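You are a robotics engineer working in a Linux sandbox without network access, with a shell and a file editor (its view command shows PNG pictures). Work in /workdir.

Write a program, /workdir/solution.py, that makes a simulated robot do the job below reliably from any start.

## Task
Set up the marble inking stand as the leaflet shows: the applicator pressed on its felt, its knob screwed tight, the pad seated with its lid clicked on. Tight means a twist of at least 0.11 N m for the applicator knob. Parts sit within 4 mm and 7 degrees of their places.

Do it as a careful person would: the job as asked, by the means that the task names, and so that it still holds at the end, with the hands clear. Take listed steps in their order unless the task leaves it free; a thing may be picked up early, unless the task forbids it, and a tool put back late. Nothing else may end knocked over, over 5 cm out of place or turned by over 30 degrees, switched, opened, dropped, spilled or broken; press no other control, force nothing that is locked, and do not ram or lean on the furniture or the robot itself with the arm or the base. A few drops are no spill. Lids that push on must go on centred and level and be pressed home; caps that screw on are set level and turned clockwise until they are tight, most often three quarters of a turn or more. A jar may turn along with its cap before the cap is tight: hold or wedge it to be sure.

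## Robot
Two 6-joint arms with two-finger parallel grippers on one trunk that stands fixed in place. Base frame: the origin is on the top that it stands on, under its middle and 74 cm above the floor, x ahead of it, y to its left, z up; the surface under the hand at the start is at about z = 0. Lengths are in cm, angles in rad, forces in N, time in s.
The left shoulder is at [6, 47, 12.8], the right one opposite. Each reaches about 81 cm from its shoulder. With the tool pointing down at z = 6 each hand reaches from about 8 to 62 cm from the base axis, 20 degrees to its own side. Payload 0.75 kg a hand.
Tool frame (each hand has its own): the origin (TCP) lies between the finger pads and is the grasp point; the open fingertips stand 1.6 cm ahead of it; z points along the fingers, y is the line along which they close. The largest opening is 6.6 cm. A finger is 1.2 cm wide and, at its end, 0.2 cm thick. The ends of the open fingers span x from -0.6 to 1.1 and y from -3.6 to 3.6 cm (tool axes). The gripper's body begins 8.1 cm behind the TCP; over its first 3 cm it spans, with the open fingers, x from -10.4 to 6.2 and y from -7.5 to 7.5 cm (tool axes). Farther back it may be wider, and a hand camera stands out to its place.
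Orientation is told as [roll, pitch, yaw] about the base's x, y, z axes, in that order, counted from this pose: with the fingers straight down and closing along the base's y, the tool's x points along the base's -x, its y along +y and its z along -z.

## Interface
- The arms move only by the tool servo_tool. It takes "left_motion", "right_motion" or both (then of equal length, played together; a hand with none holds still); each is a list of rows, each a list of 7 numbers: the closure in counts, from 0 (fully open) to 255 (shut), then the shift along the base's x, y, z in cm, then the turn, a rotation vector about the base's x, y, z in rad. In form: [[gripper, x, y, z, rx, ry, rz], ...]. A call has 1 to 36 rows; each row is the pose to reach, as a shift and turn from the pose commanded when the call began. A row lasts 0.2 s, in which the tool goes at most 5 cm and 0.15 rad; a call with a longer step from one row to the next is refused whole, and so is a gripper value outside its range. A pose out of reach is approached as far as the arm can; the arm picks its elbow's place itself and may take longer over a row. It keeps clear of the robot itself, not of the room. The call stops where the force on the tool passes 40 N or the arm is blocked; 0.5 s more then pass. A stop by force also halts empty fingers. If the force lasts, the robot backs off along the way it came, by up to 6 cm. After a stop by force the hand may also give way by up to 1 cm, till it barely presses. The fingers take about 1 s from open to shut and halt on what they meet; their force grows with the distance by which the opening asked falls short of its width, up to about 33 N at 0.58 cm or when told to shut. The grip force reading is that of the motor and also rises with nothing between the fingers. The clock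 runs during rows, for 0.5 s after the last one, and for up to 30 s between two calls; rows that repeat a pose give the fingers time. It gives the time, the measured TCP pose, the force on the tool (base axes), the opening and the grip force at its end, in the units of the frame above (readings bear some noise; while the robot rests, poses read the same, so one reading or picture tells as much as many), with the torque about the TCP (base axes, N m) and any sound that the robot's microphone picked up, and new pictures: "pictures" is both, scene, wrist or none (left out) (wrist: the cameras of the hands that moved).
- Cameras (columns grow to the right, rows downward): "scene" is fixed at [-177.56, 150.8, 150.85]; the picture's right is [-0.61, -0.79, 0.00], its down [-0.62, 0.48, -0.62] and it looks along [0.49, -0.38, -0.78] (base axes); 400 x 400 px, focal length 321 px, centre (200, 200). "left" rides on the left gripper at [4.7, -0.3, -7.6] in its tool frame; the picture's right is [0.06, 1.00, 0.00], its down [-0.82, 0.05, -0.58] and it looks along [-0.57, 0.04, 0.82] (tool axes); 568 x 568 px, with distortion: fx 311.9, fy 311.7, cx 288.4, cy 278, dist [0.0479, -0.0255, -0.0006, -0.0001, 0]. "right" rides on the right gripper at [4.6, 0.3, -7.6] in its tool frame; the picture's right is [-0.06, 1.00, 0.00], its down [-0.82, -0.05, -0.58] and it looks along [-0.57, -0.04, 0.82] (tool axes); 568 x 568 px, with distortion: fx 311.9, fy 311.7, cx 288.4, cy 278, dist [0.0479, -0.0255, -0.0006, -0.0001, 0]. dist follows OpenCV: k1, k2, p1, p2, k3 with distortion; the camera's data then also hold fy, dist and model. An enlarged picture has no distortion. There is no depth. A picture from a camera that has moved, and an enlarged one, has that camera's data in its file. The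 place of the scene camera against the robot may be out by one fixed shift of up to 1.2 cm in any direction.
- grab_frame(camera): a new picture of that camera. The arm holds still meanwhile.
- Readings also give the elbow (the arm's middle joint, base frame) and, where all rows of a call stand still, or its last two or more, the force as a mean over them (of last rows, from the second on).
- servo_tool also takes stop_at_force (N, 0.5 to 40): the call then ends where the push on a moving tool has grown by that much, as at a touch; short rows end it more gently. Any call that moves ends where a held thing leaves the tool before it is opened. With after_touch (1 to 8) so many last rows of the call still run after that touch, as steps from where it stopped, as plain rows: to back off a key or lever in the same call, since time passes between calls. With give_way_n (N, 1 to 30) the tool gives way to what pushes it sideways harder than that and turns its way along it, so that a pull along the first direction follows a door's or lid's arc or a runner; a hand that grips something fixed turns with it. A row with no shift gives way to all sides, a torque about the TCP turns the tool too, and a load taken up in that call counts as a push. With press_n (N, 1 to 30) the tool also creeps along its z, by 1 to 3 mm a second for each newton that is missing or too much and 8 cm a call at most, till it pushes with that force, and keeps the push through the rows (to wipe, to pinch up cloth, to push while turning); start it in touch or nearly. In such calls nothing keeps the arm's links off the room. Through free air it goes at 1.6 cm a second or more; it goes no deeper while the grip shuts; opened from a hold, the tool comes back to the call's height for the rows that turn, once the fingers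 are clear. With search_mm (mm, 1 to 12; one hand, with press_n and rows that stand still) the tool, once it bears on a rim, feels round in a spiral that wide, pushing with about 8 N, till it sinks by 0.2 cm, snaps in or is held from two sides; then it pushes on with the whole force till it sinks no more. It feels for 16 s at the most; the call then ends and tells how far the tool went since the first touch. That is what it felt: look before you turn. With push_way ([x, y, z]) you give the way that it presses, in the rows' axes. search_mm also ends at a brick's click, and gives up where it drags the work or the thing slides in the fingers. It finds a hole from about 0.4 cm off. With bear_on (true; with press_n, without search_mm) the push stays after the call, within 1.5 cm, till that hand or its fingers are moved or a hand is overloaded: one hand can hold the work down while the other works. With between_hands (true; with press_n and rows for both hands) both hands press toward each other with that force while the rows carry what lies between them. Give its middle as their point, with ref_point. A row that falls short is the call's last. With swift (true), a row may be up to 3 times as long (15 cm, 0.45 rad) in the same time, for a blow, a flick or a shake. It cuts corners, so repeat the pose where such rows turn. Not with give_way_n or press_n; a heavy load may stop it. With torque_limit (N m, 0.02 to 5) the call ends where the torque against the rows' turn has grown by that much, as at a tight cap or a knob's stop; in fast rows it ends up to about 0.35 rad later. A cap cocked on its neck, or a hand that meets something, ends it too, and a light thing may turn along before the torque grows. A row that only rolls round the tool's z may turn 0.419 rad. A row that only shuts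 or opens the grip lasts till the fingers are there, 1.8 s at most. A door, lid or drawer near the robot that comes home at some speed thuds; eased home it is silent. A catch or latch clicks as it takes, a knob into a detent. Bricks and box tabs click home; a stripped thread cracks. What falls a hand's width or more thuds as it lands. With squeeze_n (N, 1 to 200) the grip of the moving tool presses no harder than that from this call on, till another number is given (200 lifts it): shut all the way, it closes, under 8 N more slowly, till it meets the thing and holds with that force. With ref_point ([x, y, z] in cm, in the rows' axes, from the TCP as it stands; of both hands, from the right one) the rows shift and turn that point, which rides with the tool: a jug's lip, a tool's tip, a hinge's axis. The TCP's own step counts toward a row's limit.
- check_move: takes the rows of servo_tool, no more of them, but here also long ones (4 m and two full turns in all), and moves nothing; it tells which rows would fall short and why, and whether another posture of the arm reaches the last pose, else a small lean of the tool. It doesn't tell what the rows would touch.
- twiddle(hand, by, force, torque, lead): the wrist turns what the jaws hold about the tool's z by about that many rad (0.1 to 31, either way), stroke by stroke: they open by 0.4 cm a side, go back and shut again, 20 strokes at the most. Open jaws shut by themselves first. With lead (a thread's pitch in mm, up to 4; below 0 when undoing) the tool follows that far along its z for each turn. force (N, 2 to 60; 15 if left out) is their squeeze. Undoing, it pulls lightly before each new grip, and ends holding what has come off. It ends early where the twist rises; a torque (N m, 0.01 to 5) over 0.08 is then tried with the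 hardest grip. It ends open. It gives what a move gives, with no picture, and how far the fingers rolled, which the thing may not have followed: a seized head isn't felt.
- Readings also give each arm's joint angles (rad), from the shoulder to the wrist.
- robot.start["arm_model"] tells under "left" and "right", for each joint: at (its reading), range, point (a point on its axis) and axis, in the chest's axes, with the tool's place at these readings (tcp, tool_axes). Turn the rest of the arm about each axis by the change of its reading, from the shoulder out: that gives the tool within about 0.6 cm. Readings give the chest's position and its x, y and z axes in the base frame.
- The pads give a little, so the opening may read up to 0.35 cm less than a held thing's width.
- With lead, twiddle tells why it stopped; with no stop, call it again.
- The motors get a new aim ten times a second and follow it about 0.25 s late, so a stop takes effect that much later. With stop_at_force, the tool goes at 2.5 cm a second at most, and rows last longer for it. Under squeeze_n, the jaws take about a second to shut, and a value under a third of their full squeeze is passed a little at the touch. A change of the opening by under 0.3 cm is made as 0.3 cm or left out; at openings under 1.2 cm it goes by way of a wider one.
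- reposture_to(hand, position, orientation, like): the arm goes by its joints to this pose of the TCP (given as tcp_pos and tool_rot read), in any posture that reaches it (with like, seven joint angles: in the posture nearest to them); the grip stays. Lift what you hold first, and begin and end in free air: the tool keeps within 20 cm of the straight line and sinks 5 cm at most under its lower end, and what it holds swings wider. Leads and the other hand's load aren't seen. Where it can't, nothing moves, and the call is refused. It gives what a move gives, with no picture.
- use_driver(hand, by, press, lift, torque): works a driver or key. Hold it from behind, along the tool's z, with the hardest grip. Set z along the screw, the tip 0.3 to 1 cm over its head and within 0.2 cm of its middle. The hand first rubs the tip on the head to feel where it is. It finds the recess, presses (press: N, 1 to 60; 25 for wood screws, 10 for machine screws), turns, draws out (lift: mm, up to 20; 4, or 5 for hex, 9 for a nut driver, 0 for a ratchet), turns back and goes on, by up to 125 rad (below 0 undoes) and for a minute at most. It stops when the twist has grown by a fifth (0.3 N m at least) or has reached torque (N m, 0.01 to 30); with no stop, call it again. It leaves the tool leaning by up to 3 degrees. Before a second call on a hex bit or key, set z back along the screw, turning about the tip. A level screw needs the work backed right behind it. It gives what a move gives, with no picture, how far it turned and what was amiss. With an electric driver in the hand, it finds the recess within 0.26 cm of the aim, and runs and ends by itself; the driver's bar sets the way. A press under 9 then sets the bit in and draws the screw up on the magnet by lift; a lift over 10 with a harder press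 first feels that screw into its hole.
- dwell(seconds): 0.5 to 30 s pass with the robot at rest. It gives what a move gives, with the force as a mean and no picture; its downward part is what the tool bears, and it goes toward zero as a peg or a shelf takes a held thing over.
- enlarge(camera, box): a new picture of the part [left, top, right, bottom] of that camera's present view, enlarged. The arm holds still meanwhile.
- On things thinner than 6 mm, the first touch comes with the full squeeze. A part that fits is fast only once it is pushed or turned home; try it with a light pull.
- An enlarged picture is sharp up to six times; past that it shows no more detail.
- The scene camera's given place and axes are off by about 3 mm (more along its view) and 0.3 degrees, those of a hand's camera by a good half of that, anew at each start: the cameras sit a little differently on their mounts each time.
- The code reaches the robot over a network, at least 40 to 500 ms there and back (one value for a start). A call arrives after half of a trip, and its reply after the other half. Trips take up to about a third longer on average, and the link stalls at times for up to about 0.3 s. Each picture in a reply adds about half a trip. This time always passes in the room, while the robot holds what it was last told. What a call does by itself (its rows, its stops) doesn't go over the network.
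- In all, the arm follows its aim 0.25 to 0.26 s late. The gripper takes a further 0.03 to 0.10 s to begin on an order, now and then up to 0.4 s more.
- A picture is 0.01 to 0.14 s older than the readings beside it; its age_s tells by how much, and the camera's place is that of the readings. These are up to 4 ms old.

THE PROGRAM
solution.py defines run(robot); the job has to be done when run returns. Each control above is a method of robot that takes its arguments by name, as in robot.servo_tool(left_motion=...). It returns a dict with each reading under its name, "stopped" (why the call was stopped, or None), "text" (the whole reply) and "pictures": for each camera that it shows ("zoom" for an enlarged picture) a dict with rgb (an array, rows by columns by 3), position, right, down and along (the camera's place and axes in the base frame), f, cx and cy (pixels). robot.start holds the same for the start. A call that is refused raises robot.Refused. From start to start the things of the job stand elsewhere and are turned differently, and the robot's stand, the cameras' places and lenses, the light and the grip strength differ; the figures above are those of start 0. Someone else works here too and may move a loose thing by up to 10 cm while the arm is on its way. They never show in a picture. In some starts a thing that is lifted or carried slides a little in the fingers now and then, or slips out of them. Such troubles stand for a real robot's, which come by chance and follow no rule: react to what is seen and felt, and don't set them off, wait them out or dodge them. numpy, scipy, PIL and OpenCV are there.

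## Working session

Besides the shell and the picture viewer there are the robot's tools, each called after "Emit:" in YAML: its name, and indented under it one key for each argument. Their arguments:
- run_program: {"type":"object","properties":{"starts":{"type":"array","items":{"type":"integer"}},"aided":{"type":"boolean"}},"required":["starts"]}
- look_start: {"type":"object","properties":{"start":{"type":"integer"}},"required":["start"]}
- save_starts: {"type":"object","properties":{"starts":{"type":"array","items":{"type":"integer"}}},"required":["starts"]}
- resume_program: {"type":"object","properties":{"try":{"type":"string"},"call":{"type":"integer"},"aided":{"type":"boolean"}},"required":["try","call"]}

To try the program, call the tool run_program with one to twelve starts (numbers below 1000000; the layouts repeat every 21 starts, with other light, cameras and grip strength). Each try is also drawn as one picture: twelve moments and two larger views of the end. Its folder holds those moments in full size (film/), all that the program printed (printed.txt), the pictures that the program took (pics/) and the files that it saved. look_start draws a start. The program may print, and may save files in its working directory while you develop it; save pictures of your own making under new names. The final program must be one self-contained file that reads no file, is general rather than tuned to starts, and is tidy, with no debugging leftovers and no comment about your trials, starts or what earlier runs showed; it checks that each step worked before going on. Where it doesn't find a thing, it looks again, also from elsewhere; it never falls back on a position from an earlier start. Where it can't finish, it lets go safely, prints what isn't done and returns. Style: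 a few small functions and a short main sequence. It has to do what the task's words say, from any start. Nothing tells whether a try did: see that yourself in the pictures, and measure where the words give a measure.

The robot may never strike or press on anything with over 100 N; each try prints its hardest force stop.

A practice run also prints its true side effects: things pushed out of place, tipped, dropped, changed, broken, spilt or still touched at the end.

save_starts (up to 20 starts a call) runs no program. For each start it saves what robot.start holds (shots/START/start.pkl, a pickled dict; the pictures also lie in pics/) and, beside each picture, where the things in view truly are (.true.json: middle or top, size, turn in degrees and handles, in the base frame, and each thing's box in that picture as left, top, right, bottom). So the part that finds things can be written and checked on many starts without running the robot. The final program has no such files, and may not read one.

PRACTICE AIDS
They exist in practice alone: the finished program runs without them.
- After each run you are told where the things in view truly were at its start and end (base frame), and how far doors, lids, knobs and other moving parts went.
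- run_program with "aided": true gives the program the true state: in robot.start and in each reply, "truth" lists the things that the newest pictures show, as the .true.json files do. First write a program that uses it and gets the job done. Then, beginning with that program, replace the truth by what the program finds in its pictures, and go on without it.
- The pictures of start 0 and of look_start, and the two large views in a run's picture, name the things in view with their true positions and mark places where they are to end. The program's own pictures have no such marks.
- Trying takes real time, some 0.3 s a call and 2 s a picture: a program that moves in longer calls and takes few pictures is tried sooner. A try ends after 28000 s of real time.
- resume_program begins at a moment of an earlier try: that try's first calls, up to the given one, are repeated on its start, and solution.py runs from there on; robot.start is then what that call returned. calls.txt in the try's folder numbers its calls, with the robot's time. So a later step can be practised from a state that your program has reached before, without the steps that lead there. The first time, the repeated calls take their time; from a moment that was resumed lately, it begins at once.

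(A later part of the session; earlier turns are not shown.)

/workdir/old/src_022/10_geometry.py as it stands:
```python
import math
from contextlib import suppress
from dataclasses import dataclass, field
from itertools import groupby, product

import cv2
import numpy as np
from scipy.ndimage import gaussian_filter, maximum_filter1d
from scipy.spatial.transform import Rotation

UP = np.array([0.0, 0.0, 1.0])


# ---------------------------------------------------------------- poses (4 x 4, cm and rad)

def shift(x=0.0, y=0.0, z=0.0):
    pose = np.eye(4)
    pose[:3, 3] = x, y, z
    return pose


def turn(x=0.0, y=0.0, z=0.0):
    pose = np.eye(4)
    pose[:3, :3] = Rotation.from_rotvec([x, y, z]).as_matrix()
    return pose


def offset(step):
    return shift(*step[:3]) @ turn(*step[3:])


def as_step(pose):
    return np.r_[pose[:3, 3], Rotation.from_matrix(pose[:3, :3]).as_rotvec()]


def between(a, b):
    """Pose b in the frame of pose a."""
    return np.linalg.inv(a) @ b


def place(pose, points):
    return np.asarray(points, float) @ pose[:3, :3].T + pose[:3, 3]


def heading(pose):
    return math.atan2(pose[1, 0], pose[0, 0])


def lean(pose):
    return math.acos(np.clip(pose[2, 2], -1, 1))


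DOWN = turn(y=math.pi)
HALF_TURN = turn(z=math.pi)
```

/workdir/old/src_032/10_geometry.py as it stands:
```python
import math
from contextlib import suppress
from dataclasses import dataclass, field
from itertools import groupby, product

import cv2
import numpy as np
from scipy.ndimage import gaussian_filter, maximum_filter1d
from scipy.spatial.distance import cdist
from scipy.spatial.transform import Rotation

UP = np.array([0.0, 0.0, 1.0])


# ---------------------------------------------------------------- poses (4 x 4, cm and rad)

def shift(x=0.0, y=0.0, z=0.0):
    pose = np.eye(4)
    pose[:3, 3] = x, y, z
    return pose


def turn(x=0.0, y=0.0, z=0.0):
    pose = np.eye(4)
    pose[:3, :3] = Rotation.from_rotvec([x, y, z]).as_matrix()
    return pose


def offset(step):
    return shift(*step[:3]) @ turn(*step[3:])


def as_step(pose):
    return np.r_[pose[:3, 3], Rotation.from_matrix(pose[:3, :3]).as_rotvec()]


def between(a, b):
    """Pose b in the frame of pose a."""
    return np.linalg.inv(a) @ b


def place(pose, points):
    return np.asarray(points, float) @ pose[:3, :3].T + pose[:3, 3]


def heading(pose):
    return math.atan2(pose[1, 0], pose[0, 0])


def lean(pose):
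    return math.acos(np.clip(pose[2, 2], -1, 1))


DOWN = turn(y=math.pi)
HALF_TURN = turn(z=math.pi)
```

Emit:
run_program:
  starts: [4,5,7,16,17,19]
  aided: true

```text
start 4: the program ran to its end; ended at 2241 s after 1254 calls; force stops 0; side effects: none; picture: runs/041_start4/film.png
truly, at the start (base frame, cm): marble inking stand middle [19.7, 0.9, 1.1], turned 19.0 degrees; applicator block middle [20.6, 23.4, 2.3], turned -117.0 degrees; small solvent pad middle [13.1, -25.6, 2.0], turned 65.0 degrees; applicator knob middle [18.5, 40.3, 1.3], turned -152.0 degrees; solvent pad lid middle [20.9, -14.5, 1.1], turned -31.0 degrees; craft foil roll middle [68.0, -53.0, 7.5], turned 90.0 degrees; applicator parts board middle [11.8, 23.8, 0.8], turned -70.0 degrees; inking leaflet middle [47.3, 8.5, 13.3], turned -72.0 degrees; solvent pad board middle [12.5, -26.7, 0.4], turned -97.0 degrees
truly, at the end (base frame, cm): marble inking stand middle [19.7, 0.3, 1.1], turned 18.0 degrees; applicator block middle [15.3, -1.1, 2.9], turned 17.0 degrees; applicator knob middle [15.3, -1.1, 5.4], turned -37.0 degrees; solvent pad lid middle [23.2, 1.5, 3.8], turned 18.0 degrees; solvent pad board middle [12.5, -26.7, 0.4], turned -97.0 degrees; applicator parts board middle [11.8, 23.8, 0.8], turned -70.0 degrees; inking leaflet middle [47.3, 8.5, 13.3], turned -72.0 degrees
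[144] knob: the knob would not go in
[173] knob: the fingers missed
[216] knob: the stand is not where it was
[249] knob: the stand is not where it was
[283] knob: the stand is not where it was
[761] knob: the fingers missed
[955] pad: the pad would not go in
[1055] pad: the pad would not go in
[1151] pad: the pad would not go in
[1209] lid: the lid has moved
[1254] The inking stand is set up.

start 5: the program ran to its end; ended at 1241 s after 624 calls; force stops 1, the hardest at 47 N; side effects: none; picture: runs/041_start5/film.png
truly, at the start (base frame, cm): marble inking stand middle [22.1, -2.0, 1.1], turned 158.0 degrees; applicator block middle [22.8, 31.4, 1.9], turned -44.0 degrees; small solvent pad middle [5.4, -14.9, 1.7], turned -62.0 degrees; craft foil roll middle [68.0, -53.0, 7.5], turned 90.0 degrees; applicator parts board middle [11.7, 26.6, 0.8], turned -79.0 degrees; inking leaflet middle [48.2, -12.8, 13.3], turned -80.0 degrees; solvent pad board middle [13.5, -24.4, 0.4], turned -110.0 degrees
truly, at the end (base frame, cm): marble inking stand middle [22.0, -1.0, 1.1], turned 162.0 degrees; applicator block middle [17.9, 0.5, 3.2], turned 149.0 degrees; small solvent pad middle [5.4, -14.9, 1.7], turned -62.0 degrees; applicator knob middle [17.9, 0.5, 6.3], turned 131.0 degrees; solvent pad lid middle [21.9, -16.4, 1.4], turned 150.0 degrees; solvent pad board middle [13.5, -24.4, 0.4], turned -110.0 degrees; applicator parts board middle [11.7, 26.6, 0.8], turned -79.0 degrees; inking leaflet middle [48.2, -12.8, 13.3], turned -80.0 degrees
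[69] knob: the left arm was stopped: stopped in row 5 (left hand): the force on the tool passed its limit at 47 N (the readings are from after the stop); t
[110] knob: the stand is not where it was
[145] knob: the stand is not where it was
[190] knob: injected: on its head
[273] block: the block has moved
[386] knob: the knob would not go in
[420] knob: the stand is not where it was
[453] knob: the stand is not where it was
[484] knob: the stand is not where it was
[515] knob: the stand is not where it was
[548] knob: the stand is not where it was
[580] knob: the stand is not where it was
[613] knob: the stand is not where it was
[624] Not done: the knob screwed tight, the pad seated in the large pocket, the lid clicked on

start 7: the program ran to its end; ended at 736 s after 384 calls; force stops 1, the hardest at 43 N; side effects: none; picture: runs/041_start7/film.png
truly, at the start (base frame, cm): marble inking stand middle [17.5, -3.1, 1.1], turned -19.0 degrees; applicator block middle [26.7, 14.5, 1.5], turned -61.0 degrees; small solvent pad middle [19.1, -16.5, 2.0], turned -138.0 degrees; solvent pad lid middle [28.5, -25.0, 1.4], turned -152.0 degrees; craft foil roll middle [68.0, -53.0, 7.5], turned 90.0 degrees; solvent pad board middle [18.9, -23.7, 0.4], turned -97.0 degrees; applicator parts board middle [15.0, 26.5, 0.8], turned -90.0 degrees
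truly, at the end (base frame, cm): marble inking stand middle [17.6, -3.1, 1.1], turned -19.0 degrees; applicator block middle [13.2, -1.4, 3.2], turned -19.0 degrees; small solvent pad middle [19.1, -16.5, 2.0], turned -138.0 degrees; applicator knob middle [13.2, -1.4, 6.3], turned 82.0 degrees; solvent pad lid middle [28.5, -25.0, 1.4], turned -152.0 degrees; applicator parts board middle [15.0, 26.5, 0.8], turned -90.0 degrees; solvent pad board middle [18.9, -23.7, 0.4], turned -97.0 degrees; inking leaflet middle [45.7, 0.5, 13.3], turned -86.0 degrees
[74] knob: injected: on its head
[100] knob: the fingers missed
[259] knob: the knob would not go in
[294] knob: the stand is not where it was
[333] knob: the right arm was stopped: stopped in row 7 (right hand): the force on the tool passed its limit at 43 N (the readings are from after the stop);
**options)
                   ~~~~~~~~~~~~~~~~~~~~~^^^^^^^^^^^^^^^^^^^^^^^^^^^^^^^^^^^^^^^^^^^^^^^^^
  File "solution.py", line 1233, in call
    if s.slow >= 3: raise KeyboardInterrupt("slow simulator")
                    ^^^^^^^^^^^^^^^^^^^^^^^^^^^^^^^^^^^^^^^^^
KeyboardInterrupt: slow simulator

start 16: the program ran to its end; ended at 1138 s after 508 calls; force stops 2, the hardest at 48 N; side effects: none; picture: runs/041_start16/film.png
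truly, at the start (base frame, cm): marble inking stand middle [22.3, -1.0, 1.1], turned 42.0 degrees; small solvent pad middle [2.4, -28.2, 1.2], turned -9.0 degrees; solvent pad lid middle [27.0, -19.0, 1.5], turned 28.0 degrees; inking leaflet middle [48.4, -4.6, 13.3], turned -79.0 degrees; solvent pad board middle [18.4, -23.9, 0.4], turned -96.0 degrees; applicator parts board middle [10.5, 25.9, 0.8], turned -96.0 degrees; blank tag carton middle [67.0, 48.0, 3.0], turned -98.0 degrees
truly, at the end (base frame, cm): marble inking stand middle [22.3, -0.8, 1.1], turned 42.0 degrees; applicator block middle [23.8, 1.4, 2.9], turned 42.0 degrees; small solvent pad middle [2.4, -28.2, 1.2], turned -9.0 degrees; applicator knob middle [23.8, 1.4, 6.0], turned 135.0 degrees; solvent pad lid middle [27.0, -19.0, 1.5], turned 28.0 degrees; solvent pad board middle [18.4, -23.9, 0.4], turned -96.0 degrees; applicator parts board middle [11.2, 24.1, 0.8], turned -97.0 degrees; inking leaflet middle [48.4, -4.6, 13.3], turned -79.0 degrees
[74] knob: injected: on its head
[87] knob: the left arm was stopped: stopped in row 12 (left hand): the force on the tool passed its limit at 44 N (the readings are from after the stop); 
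[102] knob: the right arm fell short
[270] knob: the knob would not go in
[299] knob: the right arm was stopped: stopped in row 5 (right hand): the force on the tool passed its limit at 48 N (the readings are from after the stop);
[326] knob: the block has slipped in the fingers
[365] knob: the stand is not where it was
[403] knob: the stand is not where it was
[437] knob: the stand is not where it was
[468] knob: the stand is not where it was
[498] knob: the stand is not where it was
[508] Not done: the knob screwed tight, the pad seated in the large pocket, the lid clicked on

start 17: the program ran to its end; ended at 1886 s after 758 calls; force stops 5, the hardest at 63 N; side effects: none; picture: runs/041_start17/film.png
truly, at the start (base frame, cm): marble inking stand middle [18.3, -0.7, 1.1], turned -120.0 degrees; small solvent pad middle [3.9, -19.1, 1.7], turned 17.0 degrees; applicator knob middle [19.4, 27.2, 2.2], turned 121.0 degrees; solvent pad lid middle [20.6, -24.3, 1.5], turned -103.0 degrees; craft foil roll middle [68.0, -53.0, 7.5], turned 90.0 degrees; applicator parts board middle [15.0, 26.5, 0.8], turned -90.0 degrees; solvent pad board middle [14.4, -23.6, 0.4], turned -97.0 degrees; blank tag carton middle [67.0, 48.0, 3.0], turned -98.0 degrees
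truly, at the end (base frame, cm): marble inking stand middle [17.9, -0.3, 1.1], turned -117.0 degrees; white blending felt middle [20.0, 4.1, 1.6], turned -117.0 degrees; applicator block middle [15.5, -3.8, 3.3], turned 160.0 degrees; small solvent pad middle [3.9, -19.1, 1.7], turned 17.0 degrees; applicator knob middle [15.9, -4.0, 6.3], turned 61.0 degrees; solvent pad lid middle [20.6, -24.3, 1.5], turned -103.0 degrees; applicator parts board middle [14.9, 26.4, 0.8], turned -90.0 degrees; solvent pad board middle [14.4, -23.6, 0.4], turned -97.0 degrees; inking leaflet middle [47.2, -2.7, 13.3], turned -76.0 degrees
[71] knob: the left arm was stopped: stopped in row 13 (left hand): the force on the tool passed its limit at 40 N (the readings are from after the stop); 
[116] knob: the left arm was stopped: stopped in row 3 (left hand): the force on the tool passed its limit at 58 N (the readings are from after the stop); t
[154] knob: the left arm was stopped: stopped in row 13 (left hand): the force on the tool passed its limit at 63 N (the readings are from after the stop); 
[194] knob: the left arm was stopped: stopped in row 5 (left hand): the force on the tool passed its limit at 47 N (the readings are from after the stop); t
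[243] knob: injected: on its head
[392] block: the left arm was stopped: stopped in row 4 (left hand): the force on the tool passed its limit at 40 N (the readings are from after the stop); 
[489] knob: the knob would not go in
[521] knob: the stand is not where it was
[561] knob: the stand is not where it was
[622] knob: the stand is not where it was
[655] knob: the stand is not where it was
[687] knob: the stand is not where it was
[717] knob: the stand is not where it was
[747] knob: the stand is not where it was
[758] Not done: the knob screwed tight, the pad seated in the large pocket, the lid clicked on

start 19: the program ran to its end; ended at 871 s after 399 calls; force stops 0; side effects: none; picture: runs/041_start19/film.png
truly, at the start (base frame, cm): marble inking stand middle [21.8, 2.6, 1.1], turned -115.0 degrees; applicator block middle [4.1, 13.4, 1.9], turned -58.0 degrees; small solvent pad middle [27.2, -13.6, 1.2], turned -119.0 degrees; applicator knob middle [15.9, 29.1, 2.2], turned -155.0 degrees; craft foil roll middle [68.0, -53.0, 7.5], turned 90.0 degrees; applicator parts board middle [13.5, 25.6, 0.8], turned -89.0 degrees; solvent pad board middle [15.2, -24.9, 0.4], turned -120.0 degrees; inking leaflet middle [47.0, 10.5, 13.3], turned -95.0 degrees
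truly, at the end (base frame, cm): marble inking stand middle [21.3, 3.1, 1.1], turned -113.0 degrees; white blending felt middle [23.1, 7.6, 1.6], turned -115.0 degrees; applicator block middle [23.1, 7.4, 3.2], turned -115.0 degrees; applicator knob middle [23.1, 7.4, 5.7], turned 105.0 degrees; solvent pad lid middle [19.8, -0.1, 3.5], turned -113.0 degrees; solvent pad board middle [15.2, -24.9, 0.4], turned -120.0 degrees; applicator parts board middle [13.5, 25.6, 0.8], turned -89.0 degrees; inking leaflet middle [47.0, 10.5, 13.3], turned -95.0 degrees
[78] block: the block has moved
[153] knob: the knob would not go in
[358] lid: the stand is not where it was
[399] The inking stand is set up.
```

```bash
cd /workdir; for s in 5 17 16; do echo "== $s"; grep -B5 "HEARD None STOP.*force" runs/041_start$s/out.txt | cut -c1-150 | grep -v "take " | head -32; done; echo; awk -F'[][]' '$2>=386 && $2<=455' runs/041_start5/out.txt | cut -c1-165 | head -40
```

```text
== 5
[65]    miss_of [-22.6  -0.2 -33.9   0.1   0.4   0.1] st 0.86/0.61 est [121.1 -91.1  34.4] true [120.5 -91.1  -3.5 -55.  179. ] Fz 2.8
[66]    hold knob [-1.9  0.4 -1.5  1.4  3.6 -0. ] su 0.71/0.67 w 2.66 tips [ 6.3  0.4 31.4]
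[66]    ROOM -0.4 turn_knob_up set_down
[68]    miss_of [  1.   -1.1 -14.4  -0.1   0.1  -0.2] st 1.00/0.40 est [103.8 -75.   14.9] true [103.  -74.5 -24.5 -55.  177. ] Fz 2.7
[68]    ROOM -0.3 turn_knob_up set_down
[69]   HEARD None STOP stopped in row 5 (left hand): the force on the tool passed its limit at 47 N (the readings are from after the stop); the comman
== 17
[67]    miss_of [-46.5   1.1 -55.5   1.4   2.1  -0.4] st 0.90/0.87 est [  38.1 -108.6   56. ] true [  39.5 -107.1   17.5   37.   178. ] Fz 2.3
[67]    ROOM 0.3 turn_knob_up set_down
[69]    miss_of [-22.2   1.  -30.7  -0.1  -0.    0.3] st 0.93/0.63 est [ 55.2 -91.4  31.2] true [ 57.  -91.2  -7.5  36.  180. ] Fz 3.5
[70]    hold knob [-0.8 -0.4 -1.6  0.1  1.6  0. ] su 0.91/0.64 w 2.65 tips [ 8.4  0.4 33.1]
[70]    ROOM -1.0 turn_knob_up set_down
[71]   HEARD None STOP stopped in row 13 (left hand): the force on the tool passed its limit at 40 N (the readings are from after the stop); the comma
--
[112]    miss_of [-22.6  -1.5 -30.5  -0.2  -0.1   0.2] st 0.88/0.65 est [-21.1 -93.8  31. ] true [-19.9 -94.1  -7.5  50.  180. ] Fz 2.8
[113]    hold knob [-0.3 -0.3 -1.2  0.3  0.9  0. ] su 0.81/0.65 w 2.65 tips [ 4.9  1.5 30.3]
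[113]    ROOM 0.1 turn_knob_up set_down
[115]    miss_of [  0.8   1.6 -15.9  -0.3   0.3   0.1] st 0.87/0.63 est [ -6.6 -75.1  16.4] true [ -5.4 -75.3 -23.5  50.  179. ] Fz 21.8
[115]    ROOM -0.7 turn_knob_up set_down
[116]   HEARD None STOP stopped in row 3 (left hand): the force on the tool passed its limit at 58 N (the readings are from after the stop); the comma
--
[148]    ROOM 0.2 turn_knob_up set_down
[150]    miss_of [-43.9   3.7 -56.3   1.5   2.3  -0.3] st 0.89/0.80 est [ -36.9 -108.7   56.8] true [ -35.3 -107.5   18.5   19.   178. ] Fz 3.3
[150]    ROOM -0.1 turn_knob_up set_down
[152]    miss_of [-24.4   1.  -31.2  -0.2   0.    0.2] st 0.87/0.64 est [-25.  -93.   31.7] true [-24.  -93.   -7.5  19.  179. ] Fz 3.1
[153]    ROOM 0.1 turn_knob_up set_down
[154]   HEARD None STOP stopped in row 13 (left hand): the force on the tool passed its limit at 63 N (the readings are from after the stop); the comm
--
[188]    ROOM 0.3 turn_knob_up set_down
[190]    miss_of [-22.   -5.3 -32.2   0.1   0.2  -0. ] st 0.88/0.68 est [-27.8 -86.8  32.7] true [-26.2 -87.3  -5.5   9.  180. ] Fz 1.9
[191]    ROOM 0.2 turn_knob_up set_down
[193]    miss_of [  0.1  -2.5 -12.9   0.1   0.4   0. ] st 0.92/0.56 est [-10.1 -73.2  13.4] true [ -8.6 -73.7 -25.5   9.  178. ] Fz 8.9
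[193]    ROOM -0.4 turn_knob_up set_down
[194]   HEARD None STOP stopped in row 5 (left hand): the force on the tool passed its limit at 47 N (the readings are from after the stop); the comma
--
[383]    miss_of [-0.3  1.2 -0.3 -0.2  0.1  0.1] st 0.96/0.40 est [ 0.3 -1.2  6.2] true [-0.4 -1.9  5.5  0.   1. ] Fz 1.9
[385]    miss_of [-1.1 -0.3  1.5 -0.1  0.   0. ] st 0.95/0.39 est [1.1 0.3 8. ] true [ 0.9 -0.1  7.5  0.   1. ] Fz 1.5
[387]    miss_of [-0.4  1.3 -1.2 -0.   0.1 -0. ] st 0.95/0.40 est [ 0.4 -1.3  5.3] true [-0.4 -1.9  4.5  0.   1. ] Fz 3.6
[389]    miss_of [-0.8  0.1 -0.5 -0.   0.1 -0. ] st 0.96/0.40 est [ 0.8 -0.1  6. ] true [-0.  -0.6  5.5  0.   1. ] Fz 1.4
== 16
[78] stand left [21.5 -2.1  0.2 -0.   0.   0.7] 0.99/0.88
[80]   locate knob 4 [21.   6.9  1.9] lean 171 su 0.80/1.00 [([21.6, 7.9, 1.9], 180)]
[80]   LOCATED knob (array([21. ,  6.9,  1.9]), 171) ([21.6, 7.9, 1.9], 180)
[86]    ROOM -0.1 wrapped seize
[87]   HEARD None STOP stopped in row 12 (left hand): the force on the tool passed its limit at 44 N (the readings are from after the stop); the comma
--
[299]   HEARD None STOP stopped in row 5 (right hand): the force on the tool passed its limit at 48 N (the readings are from after the stop); the comm

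[386] JAMMED
[386] PRINT knob: the knob would not go in
[395] stand right [21.7 -2.   0.2  0.   0.   2.8] 0.93/0.91
[395] INSPECT block False [0.3 0.2 0.3] tilt 0.3 su 0.66/0.62 true [ 89.1  -0.    2.5 -23.    7. ]
[395] INSPECT block False [0.3 0.2 0.3] tilt 0.3 su 0.66/0.62 true [ 89.1  -0.    2.5 -23.    7. ]
[397]   locate block 4 [0. 0. 0.] lean 0 su 0.00/0.00 [([18.0, 0.3, 3.5], 7)]
[397]   locate block 13 [16.8 -0.   1.6] lean 15 su 0.76/1.00 [([18.0, 0.3, 3.5], 7)]
[399]   locate block 4 [18.  -0.5  3.1] lean 5 su 0.79/1.00 [([18.0, 0.3, 3.5], 7)]
[399]   LOCATED block (array([18. , -0.5,  3.1]), 5) ([18.0, 0.3, 3.5], 7)
[403]    take block moved [-1.3 -2.4  0.5 -3.3  0.9  0.4] su 0.78/1.00 at [ 4.3 -0.2 95.6]
[406]    take block moved [ 0.4  1.1 -3.2 -2.6  0.  -0.8] su 0.79/1.00 at [ 1.3  1.2 63.4]
[408]    take block moved [ 0.6  1.7 -1.4 -0.2 -1.1  0. ] su 0.66/1.00 at [ 2.3  2.4 33.9]
[410]    take block moved [ 1.1 -0.2 -1.9  0.7 -0.1  0.2] su 0.68/1.00 at [ 0.2  0.1 33.1]
[412]   seize block right lean 6 w 3.55 Fz 2.7 [-6.   0.5  6.1]
[414]    hold block [ 0.2  0.2 -2.1  1.3  1.7  2. ] su 0.82/0.70 w 3.55 tips [-6.4  0.2  8. ]
[418]    hold block [-0.3 -0.2  1.5  0.2 -0.2  0.4] su 0.76/0.68 w 3.54 tips [-6.1  0.2  6.5]
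[420]    miss_of None st 0.55/0.49 est [-2.4  0.8 20.7] true [-2.   5.1 16.5  1.   5. ] Fz 2.6
[420] PRINT knob: the stand is not where it was
[431] stand right [21.7 -2.   0.2  0.1  0.   2.8] 0.94/0.88
[431] INSPECT block False [1.  1.1 4. ] tilt 0.6 su 0.65/0.62 true [ 88.4  -1.3  -0.5 -18.    0. ]
[431] INSPECT block False [1.  1.1 4. ] tilt 0.6 su 0.65/0.62 true [ 88.4  -1.3  -0.5 -18.    0. ]
[433]   locate block 4 [17.9 -0.7  1.8] lean 12 su 0.74/1.00 [([18.1, 0.4, 3.2], 0)]
[433]   locate block 13 [16.1  1.7 -0.3] lean 20 su 0.36/1.00 [([18.1, 0.4, 3.2], 0)]
[433]   locate block 13 [17.9 -0.7  1.8] lean 12 su 0.78/1.00 [([18.1, 0.4, 3.2], 0)]
[433]   LOCATED block (array([17.9, -0.7,  1.8]), 12) ([18.1, 0.4, 3.2], 0)
[437]    take block moved [-1.5 -1.6  7.5 -5.1  2.6 -0.8] su 0.69/1.00 at [-1.7 -0.4 73.8]
[440]    take block moved [ 0.3  0.8 -1.5  1.6 -1.5  0.5] su 0.80/1.00 at [ 0.4  1.  61.6]
[442]    take block moved [ 0.  -1.  -0.8  0.8 -0.2 -0.3] su 0.76/1.00 at [ 2.5 -0.8 40.9]
[444]    take block moved [ 0.1 -1.  -0.7 -0.9 -1.  -0.4] su 0.59/1.00 at [ 1.7  0.2 34.3]
[446]   seize block right lean 10 w 3.57 Fz 5.5 [-3.5  1.2  9.5]
[448]    hold block [ 0.7 -0.1 -0.9 -0.4 -1.6  0.5] su 0.84/0.66 w 3.57 tips [-3.9  0.  10.5]
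[451]    hold block [-0.1  0.  -1.6 -0.1 -0.7 -0.2] su 0.72/0.68 w 3.57 tips [-3.6 -0.1 12.2]
[453]    miss_of None st 0.55/0.51 est [ 1.3  0.4 23.3] true [ 2.4  4.4 21.5 -1.   5. ] Fz 2.7
[453] PRINT knob: the stand is not where it was
```

```bash
cd /workdir && wc -l src/*.py && cat src/10_geometry.py src/20_shapes.py
```

```text
   56 src/10_geometry.py
   67 src/20_shapes.py
  254 src/30_vision.py
  206 src/40_arm.py
  136 src/50_find.py
  246 src/60_handle.py
  181 src/70_knob.py
   70 src/80_job.py
 1216 total
import math
from contextlib import suppress
from dataclasses import dataclass, field, replace
from itertools import groupby, product

import cv2
import numpy as np
from scipy.ndimage import gaussian_filter, maximum_filter1d
from scipy.spatial.distance import cdist
from scipy.spatial.transform import Rotation

UP = np.array([0.0, 0.0, 1.0])


# ---------------------------------------------------------------- poses (4 x 4, cm and rad)

def shift(x=0.0, y=0.0, z=0.0):
    pose = np.eye(4)
    pose[:3, 3] = x, y, z
    return pose


def turn(x=0.0, y=0.0, z=0.0):
    pose = np.eye(4)
    pose[:3, :3] = Rotation.from_rotvec([x, y, z]).as_matrix()
    return pose


def offset(step):
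    return shift(*step[:3]) @ turn(*step[3:])


def as_step(pose):
    return np.r_[pose[:3, 3], Rotation.from_matrix(pose[:3, :3]).as_rotvec()]


def between(a, b):
    """Pose b in the frame of pose a."""
    return np.linalg.inv(a) @ b


def place(pose, points):
    return np.asarray(points, float) @ pose[:3, :3].T + pose[:3, 3]


def heading(pose):
    return math.atan2(pose[1, 0], pose[0, 0])


def lean(pose):
    return math.acos(np.clip(pose[2, 2], -1, 1))


DOWN = turn(y=math.pi)
HALF_TURN = turn(z=math.pi)



# ---------------------------------------------------------------- the things, as convex pieces

# Weights on log R, G, B that make a piece stand out from the table.
WHITE, DARK, WOOD, STEEL = (0, 0.2, 0.8), (-0.3, -0.7, 0), (2.2, -2.4, 0), (-1.5, 0, 1.5)
EITHER = (0.3, 0.7, 0)    # lighter or darker, as the light falls


def slab(length, width, low, high, x=0.0, bevel=0.0):
    corners = np.array(list(product((-1, 1), repeat=3)), float)
    half = np.array([length, width, high - low]) / 2 - bevel
    rounding = np.array([d for d in product((0, 1), repeat=3) if any(d)], float)
    rounding *= bevel / np.linalg.norm(rounding, axis=1, keepdims=True)
    return (corners[:, None] * (half + rounding)).reshape(-1, 3) + [x, 0, (low + high) / 2]


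def turned(*profile):
    angles = np.linspace(0, 2 * math.pi, 40, endpoint=False)
    return np.array([[r * math.cos(a), r * math.sin(a), z] for r, z in profile for a in angles])


@dataclass(frozen=True)
class Shape:
    """Solid pieces that give the outline, marks on top of them, and veils that hide it; z = 0 is the underside."""
    name: str
    tone: tuple
    size: tuple
    pieces: list = field(compare=False)
    marks: list = field(compare=False, default_factory=list)
    veils: list = field(compare=False, default_factory=list)

    @property
    def points(self):
        return np.vstack(self.pieces + [cloud for cloud, _ in self.marks])


STAND_TOP, POCKET_FLOOR, SMALL_POCKET, LARGE_POCKET = 2.1, 1.45, -4.7, 3.6
BLOCK_TOP, STUD_TOP, PAD_SHOULDER, LID_TOP = 2.0, 2.95, 1.4, 1.3
KNOB_MIDDLE, KNOB_HEAD, KNOB_TOP = 2.1, 2.7, 3.8

STAND = Shape("stand", WHITE, (17.6, 9.6, STAND_TOP),
              [np.vstack([turned((0.8, STAND_TOP)) + [8 * a, 4 * b, 0] for a in (-1, 1) for b in (-1, 1)])],
              [(slab(5.76, 3.76, STAND_TOP, STAND_TOP, SMALL_POCKET), DARK),
               (slab(7.76, 5.36, STAND_TOP, STAND_TOP, LARGE_POCKET), DARK)])
FELT = Shape("felt", WHITE, (5.4, 3.4, 0.3), [slab(5.4, 3.4, 0, 0.3, bevel=0.1)])
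BLOCK = Shape("block", WOOD, (5.6, 3.6, BLOCK_TOP), [slab(5.6, 3.6, 0, BLOCK_TOP, bevel=0.08)],
              [(turned((0.3, BLOCK_TOP), (0.3, STUD_TOP)), STEEL)])
PAD = Shape("pad", DARK, (7.6, 5.2, 2.3),
            [slab(7.6, 5.2, 0, PAD_SHOULDER, bevel=0.21), slab(6.9, 4.5, 1, 1.9, bevel=0.12),
             slab(6.18, 3.78, 1, 2.3, bevel=0.1)],
            [(slab(6.18, 3.78, 1.8, 2.3, bevel=0.1), EITHER)])
LID = Shape("lid", DARK, (7.6, 5.2, LID_TOP), [slab(7.6, 5.2, 0, LID_TOP, bevel=0.04)],
            [(slab(5.3, 4.25, LID_TOP, LID_TOP, 0.67), WHITE)])
KNOB = Shape("knob", WOOD, (3.5, 2.7, 2.8),
             [turned((0.98, 0), (1.0, 0.3), (0.77, 0.8)), turned((0.77, 0.8), (0.77, 1.38)),
              turned((0.77, 1.38), (1.09, 1.75), (1.3, 2.07), (1.39, 2.45), (1.4, 2.7), (1.36, 3.1), (1.2, 3.5),
                     (0.95, KNOB_TOP))])
ON_ITS_SIDE = shift(z=1.4) @ turn(y=1.46) @ shift(z=-KNOB_MIDDLE)
ON_ITS_HEAD = shift(z=KNOB_TOP) @ turn(y=math.pi)
BLOCK_UNDER_KNOB = replace(BLOCK, marks=[], veils=[turned((1.1, BLOCK_TOP), (1.6, 4.5), (1.6, 6.4))])


def finger(width, side):
    """Tip corners (near and far from the camera) and a point up each of their edges, in the tool frame."""
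    points = np.array([[0.94, 0, 1.58], [-0.11, 0, 1.58], [1.57, 2.3, -2.4], [-1.81, 0.47, -2.97]])
    return (points + [0, width / 2, 0]) * [1, side, 1]
```

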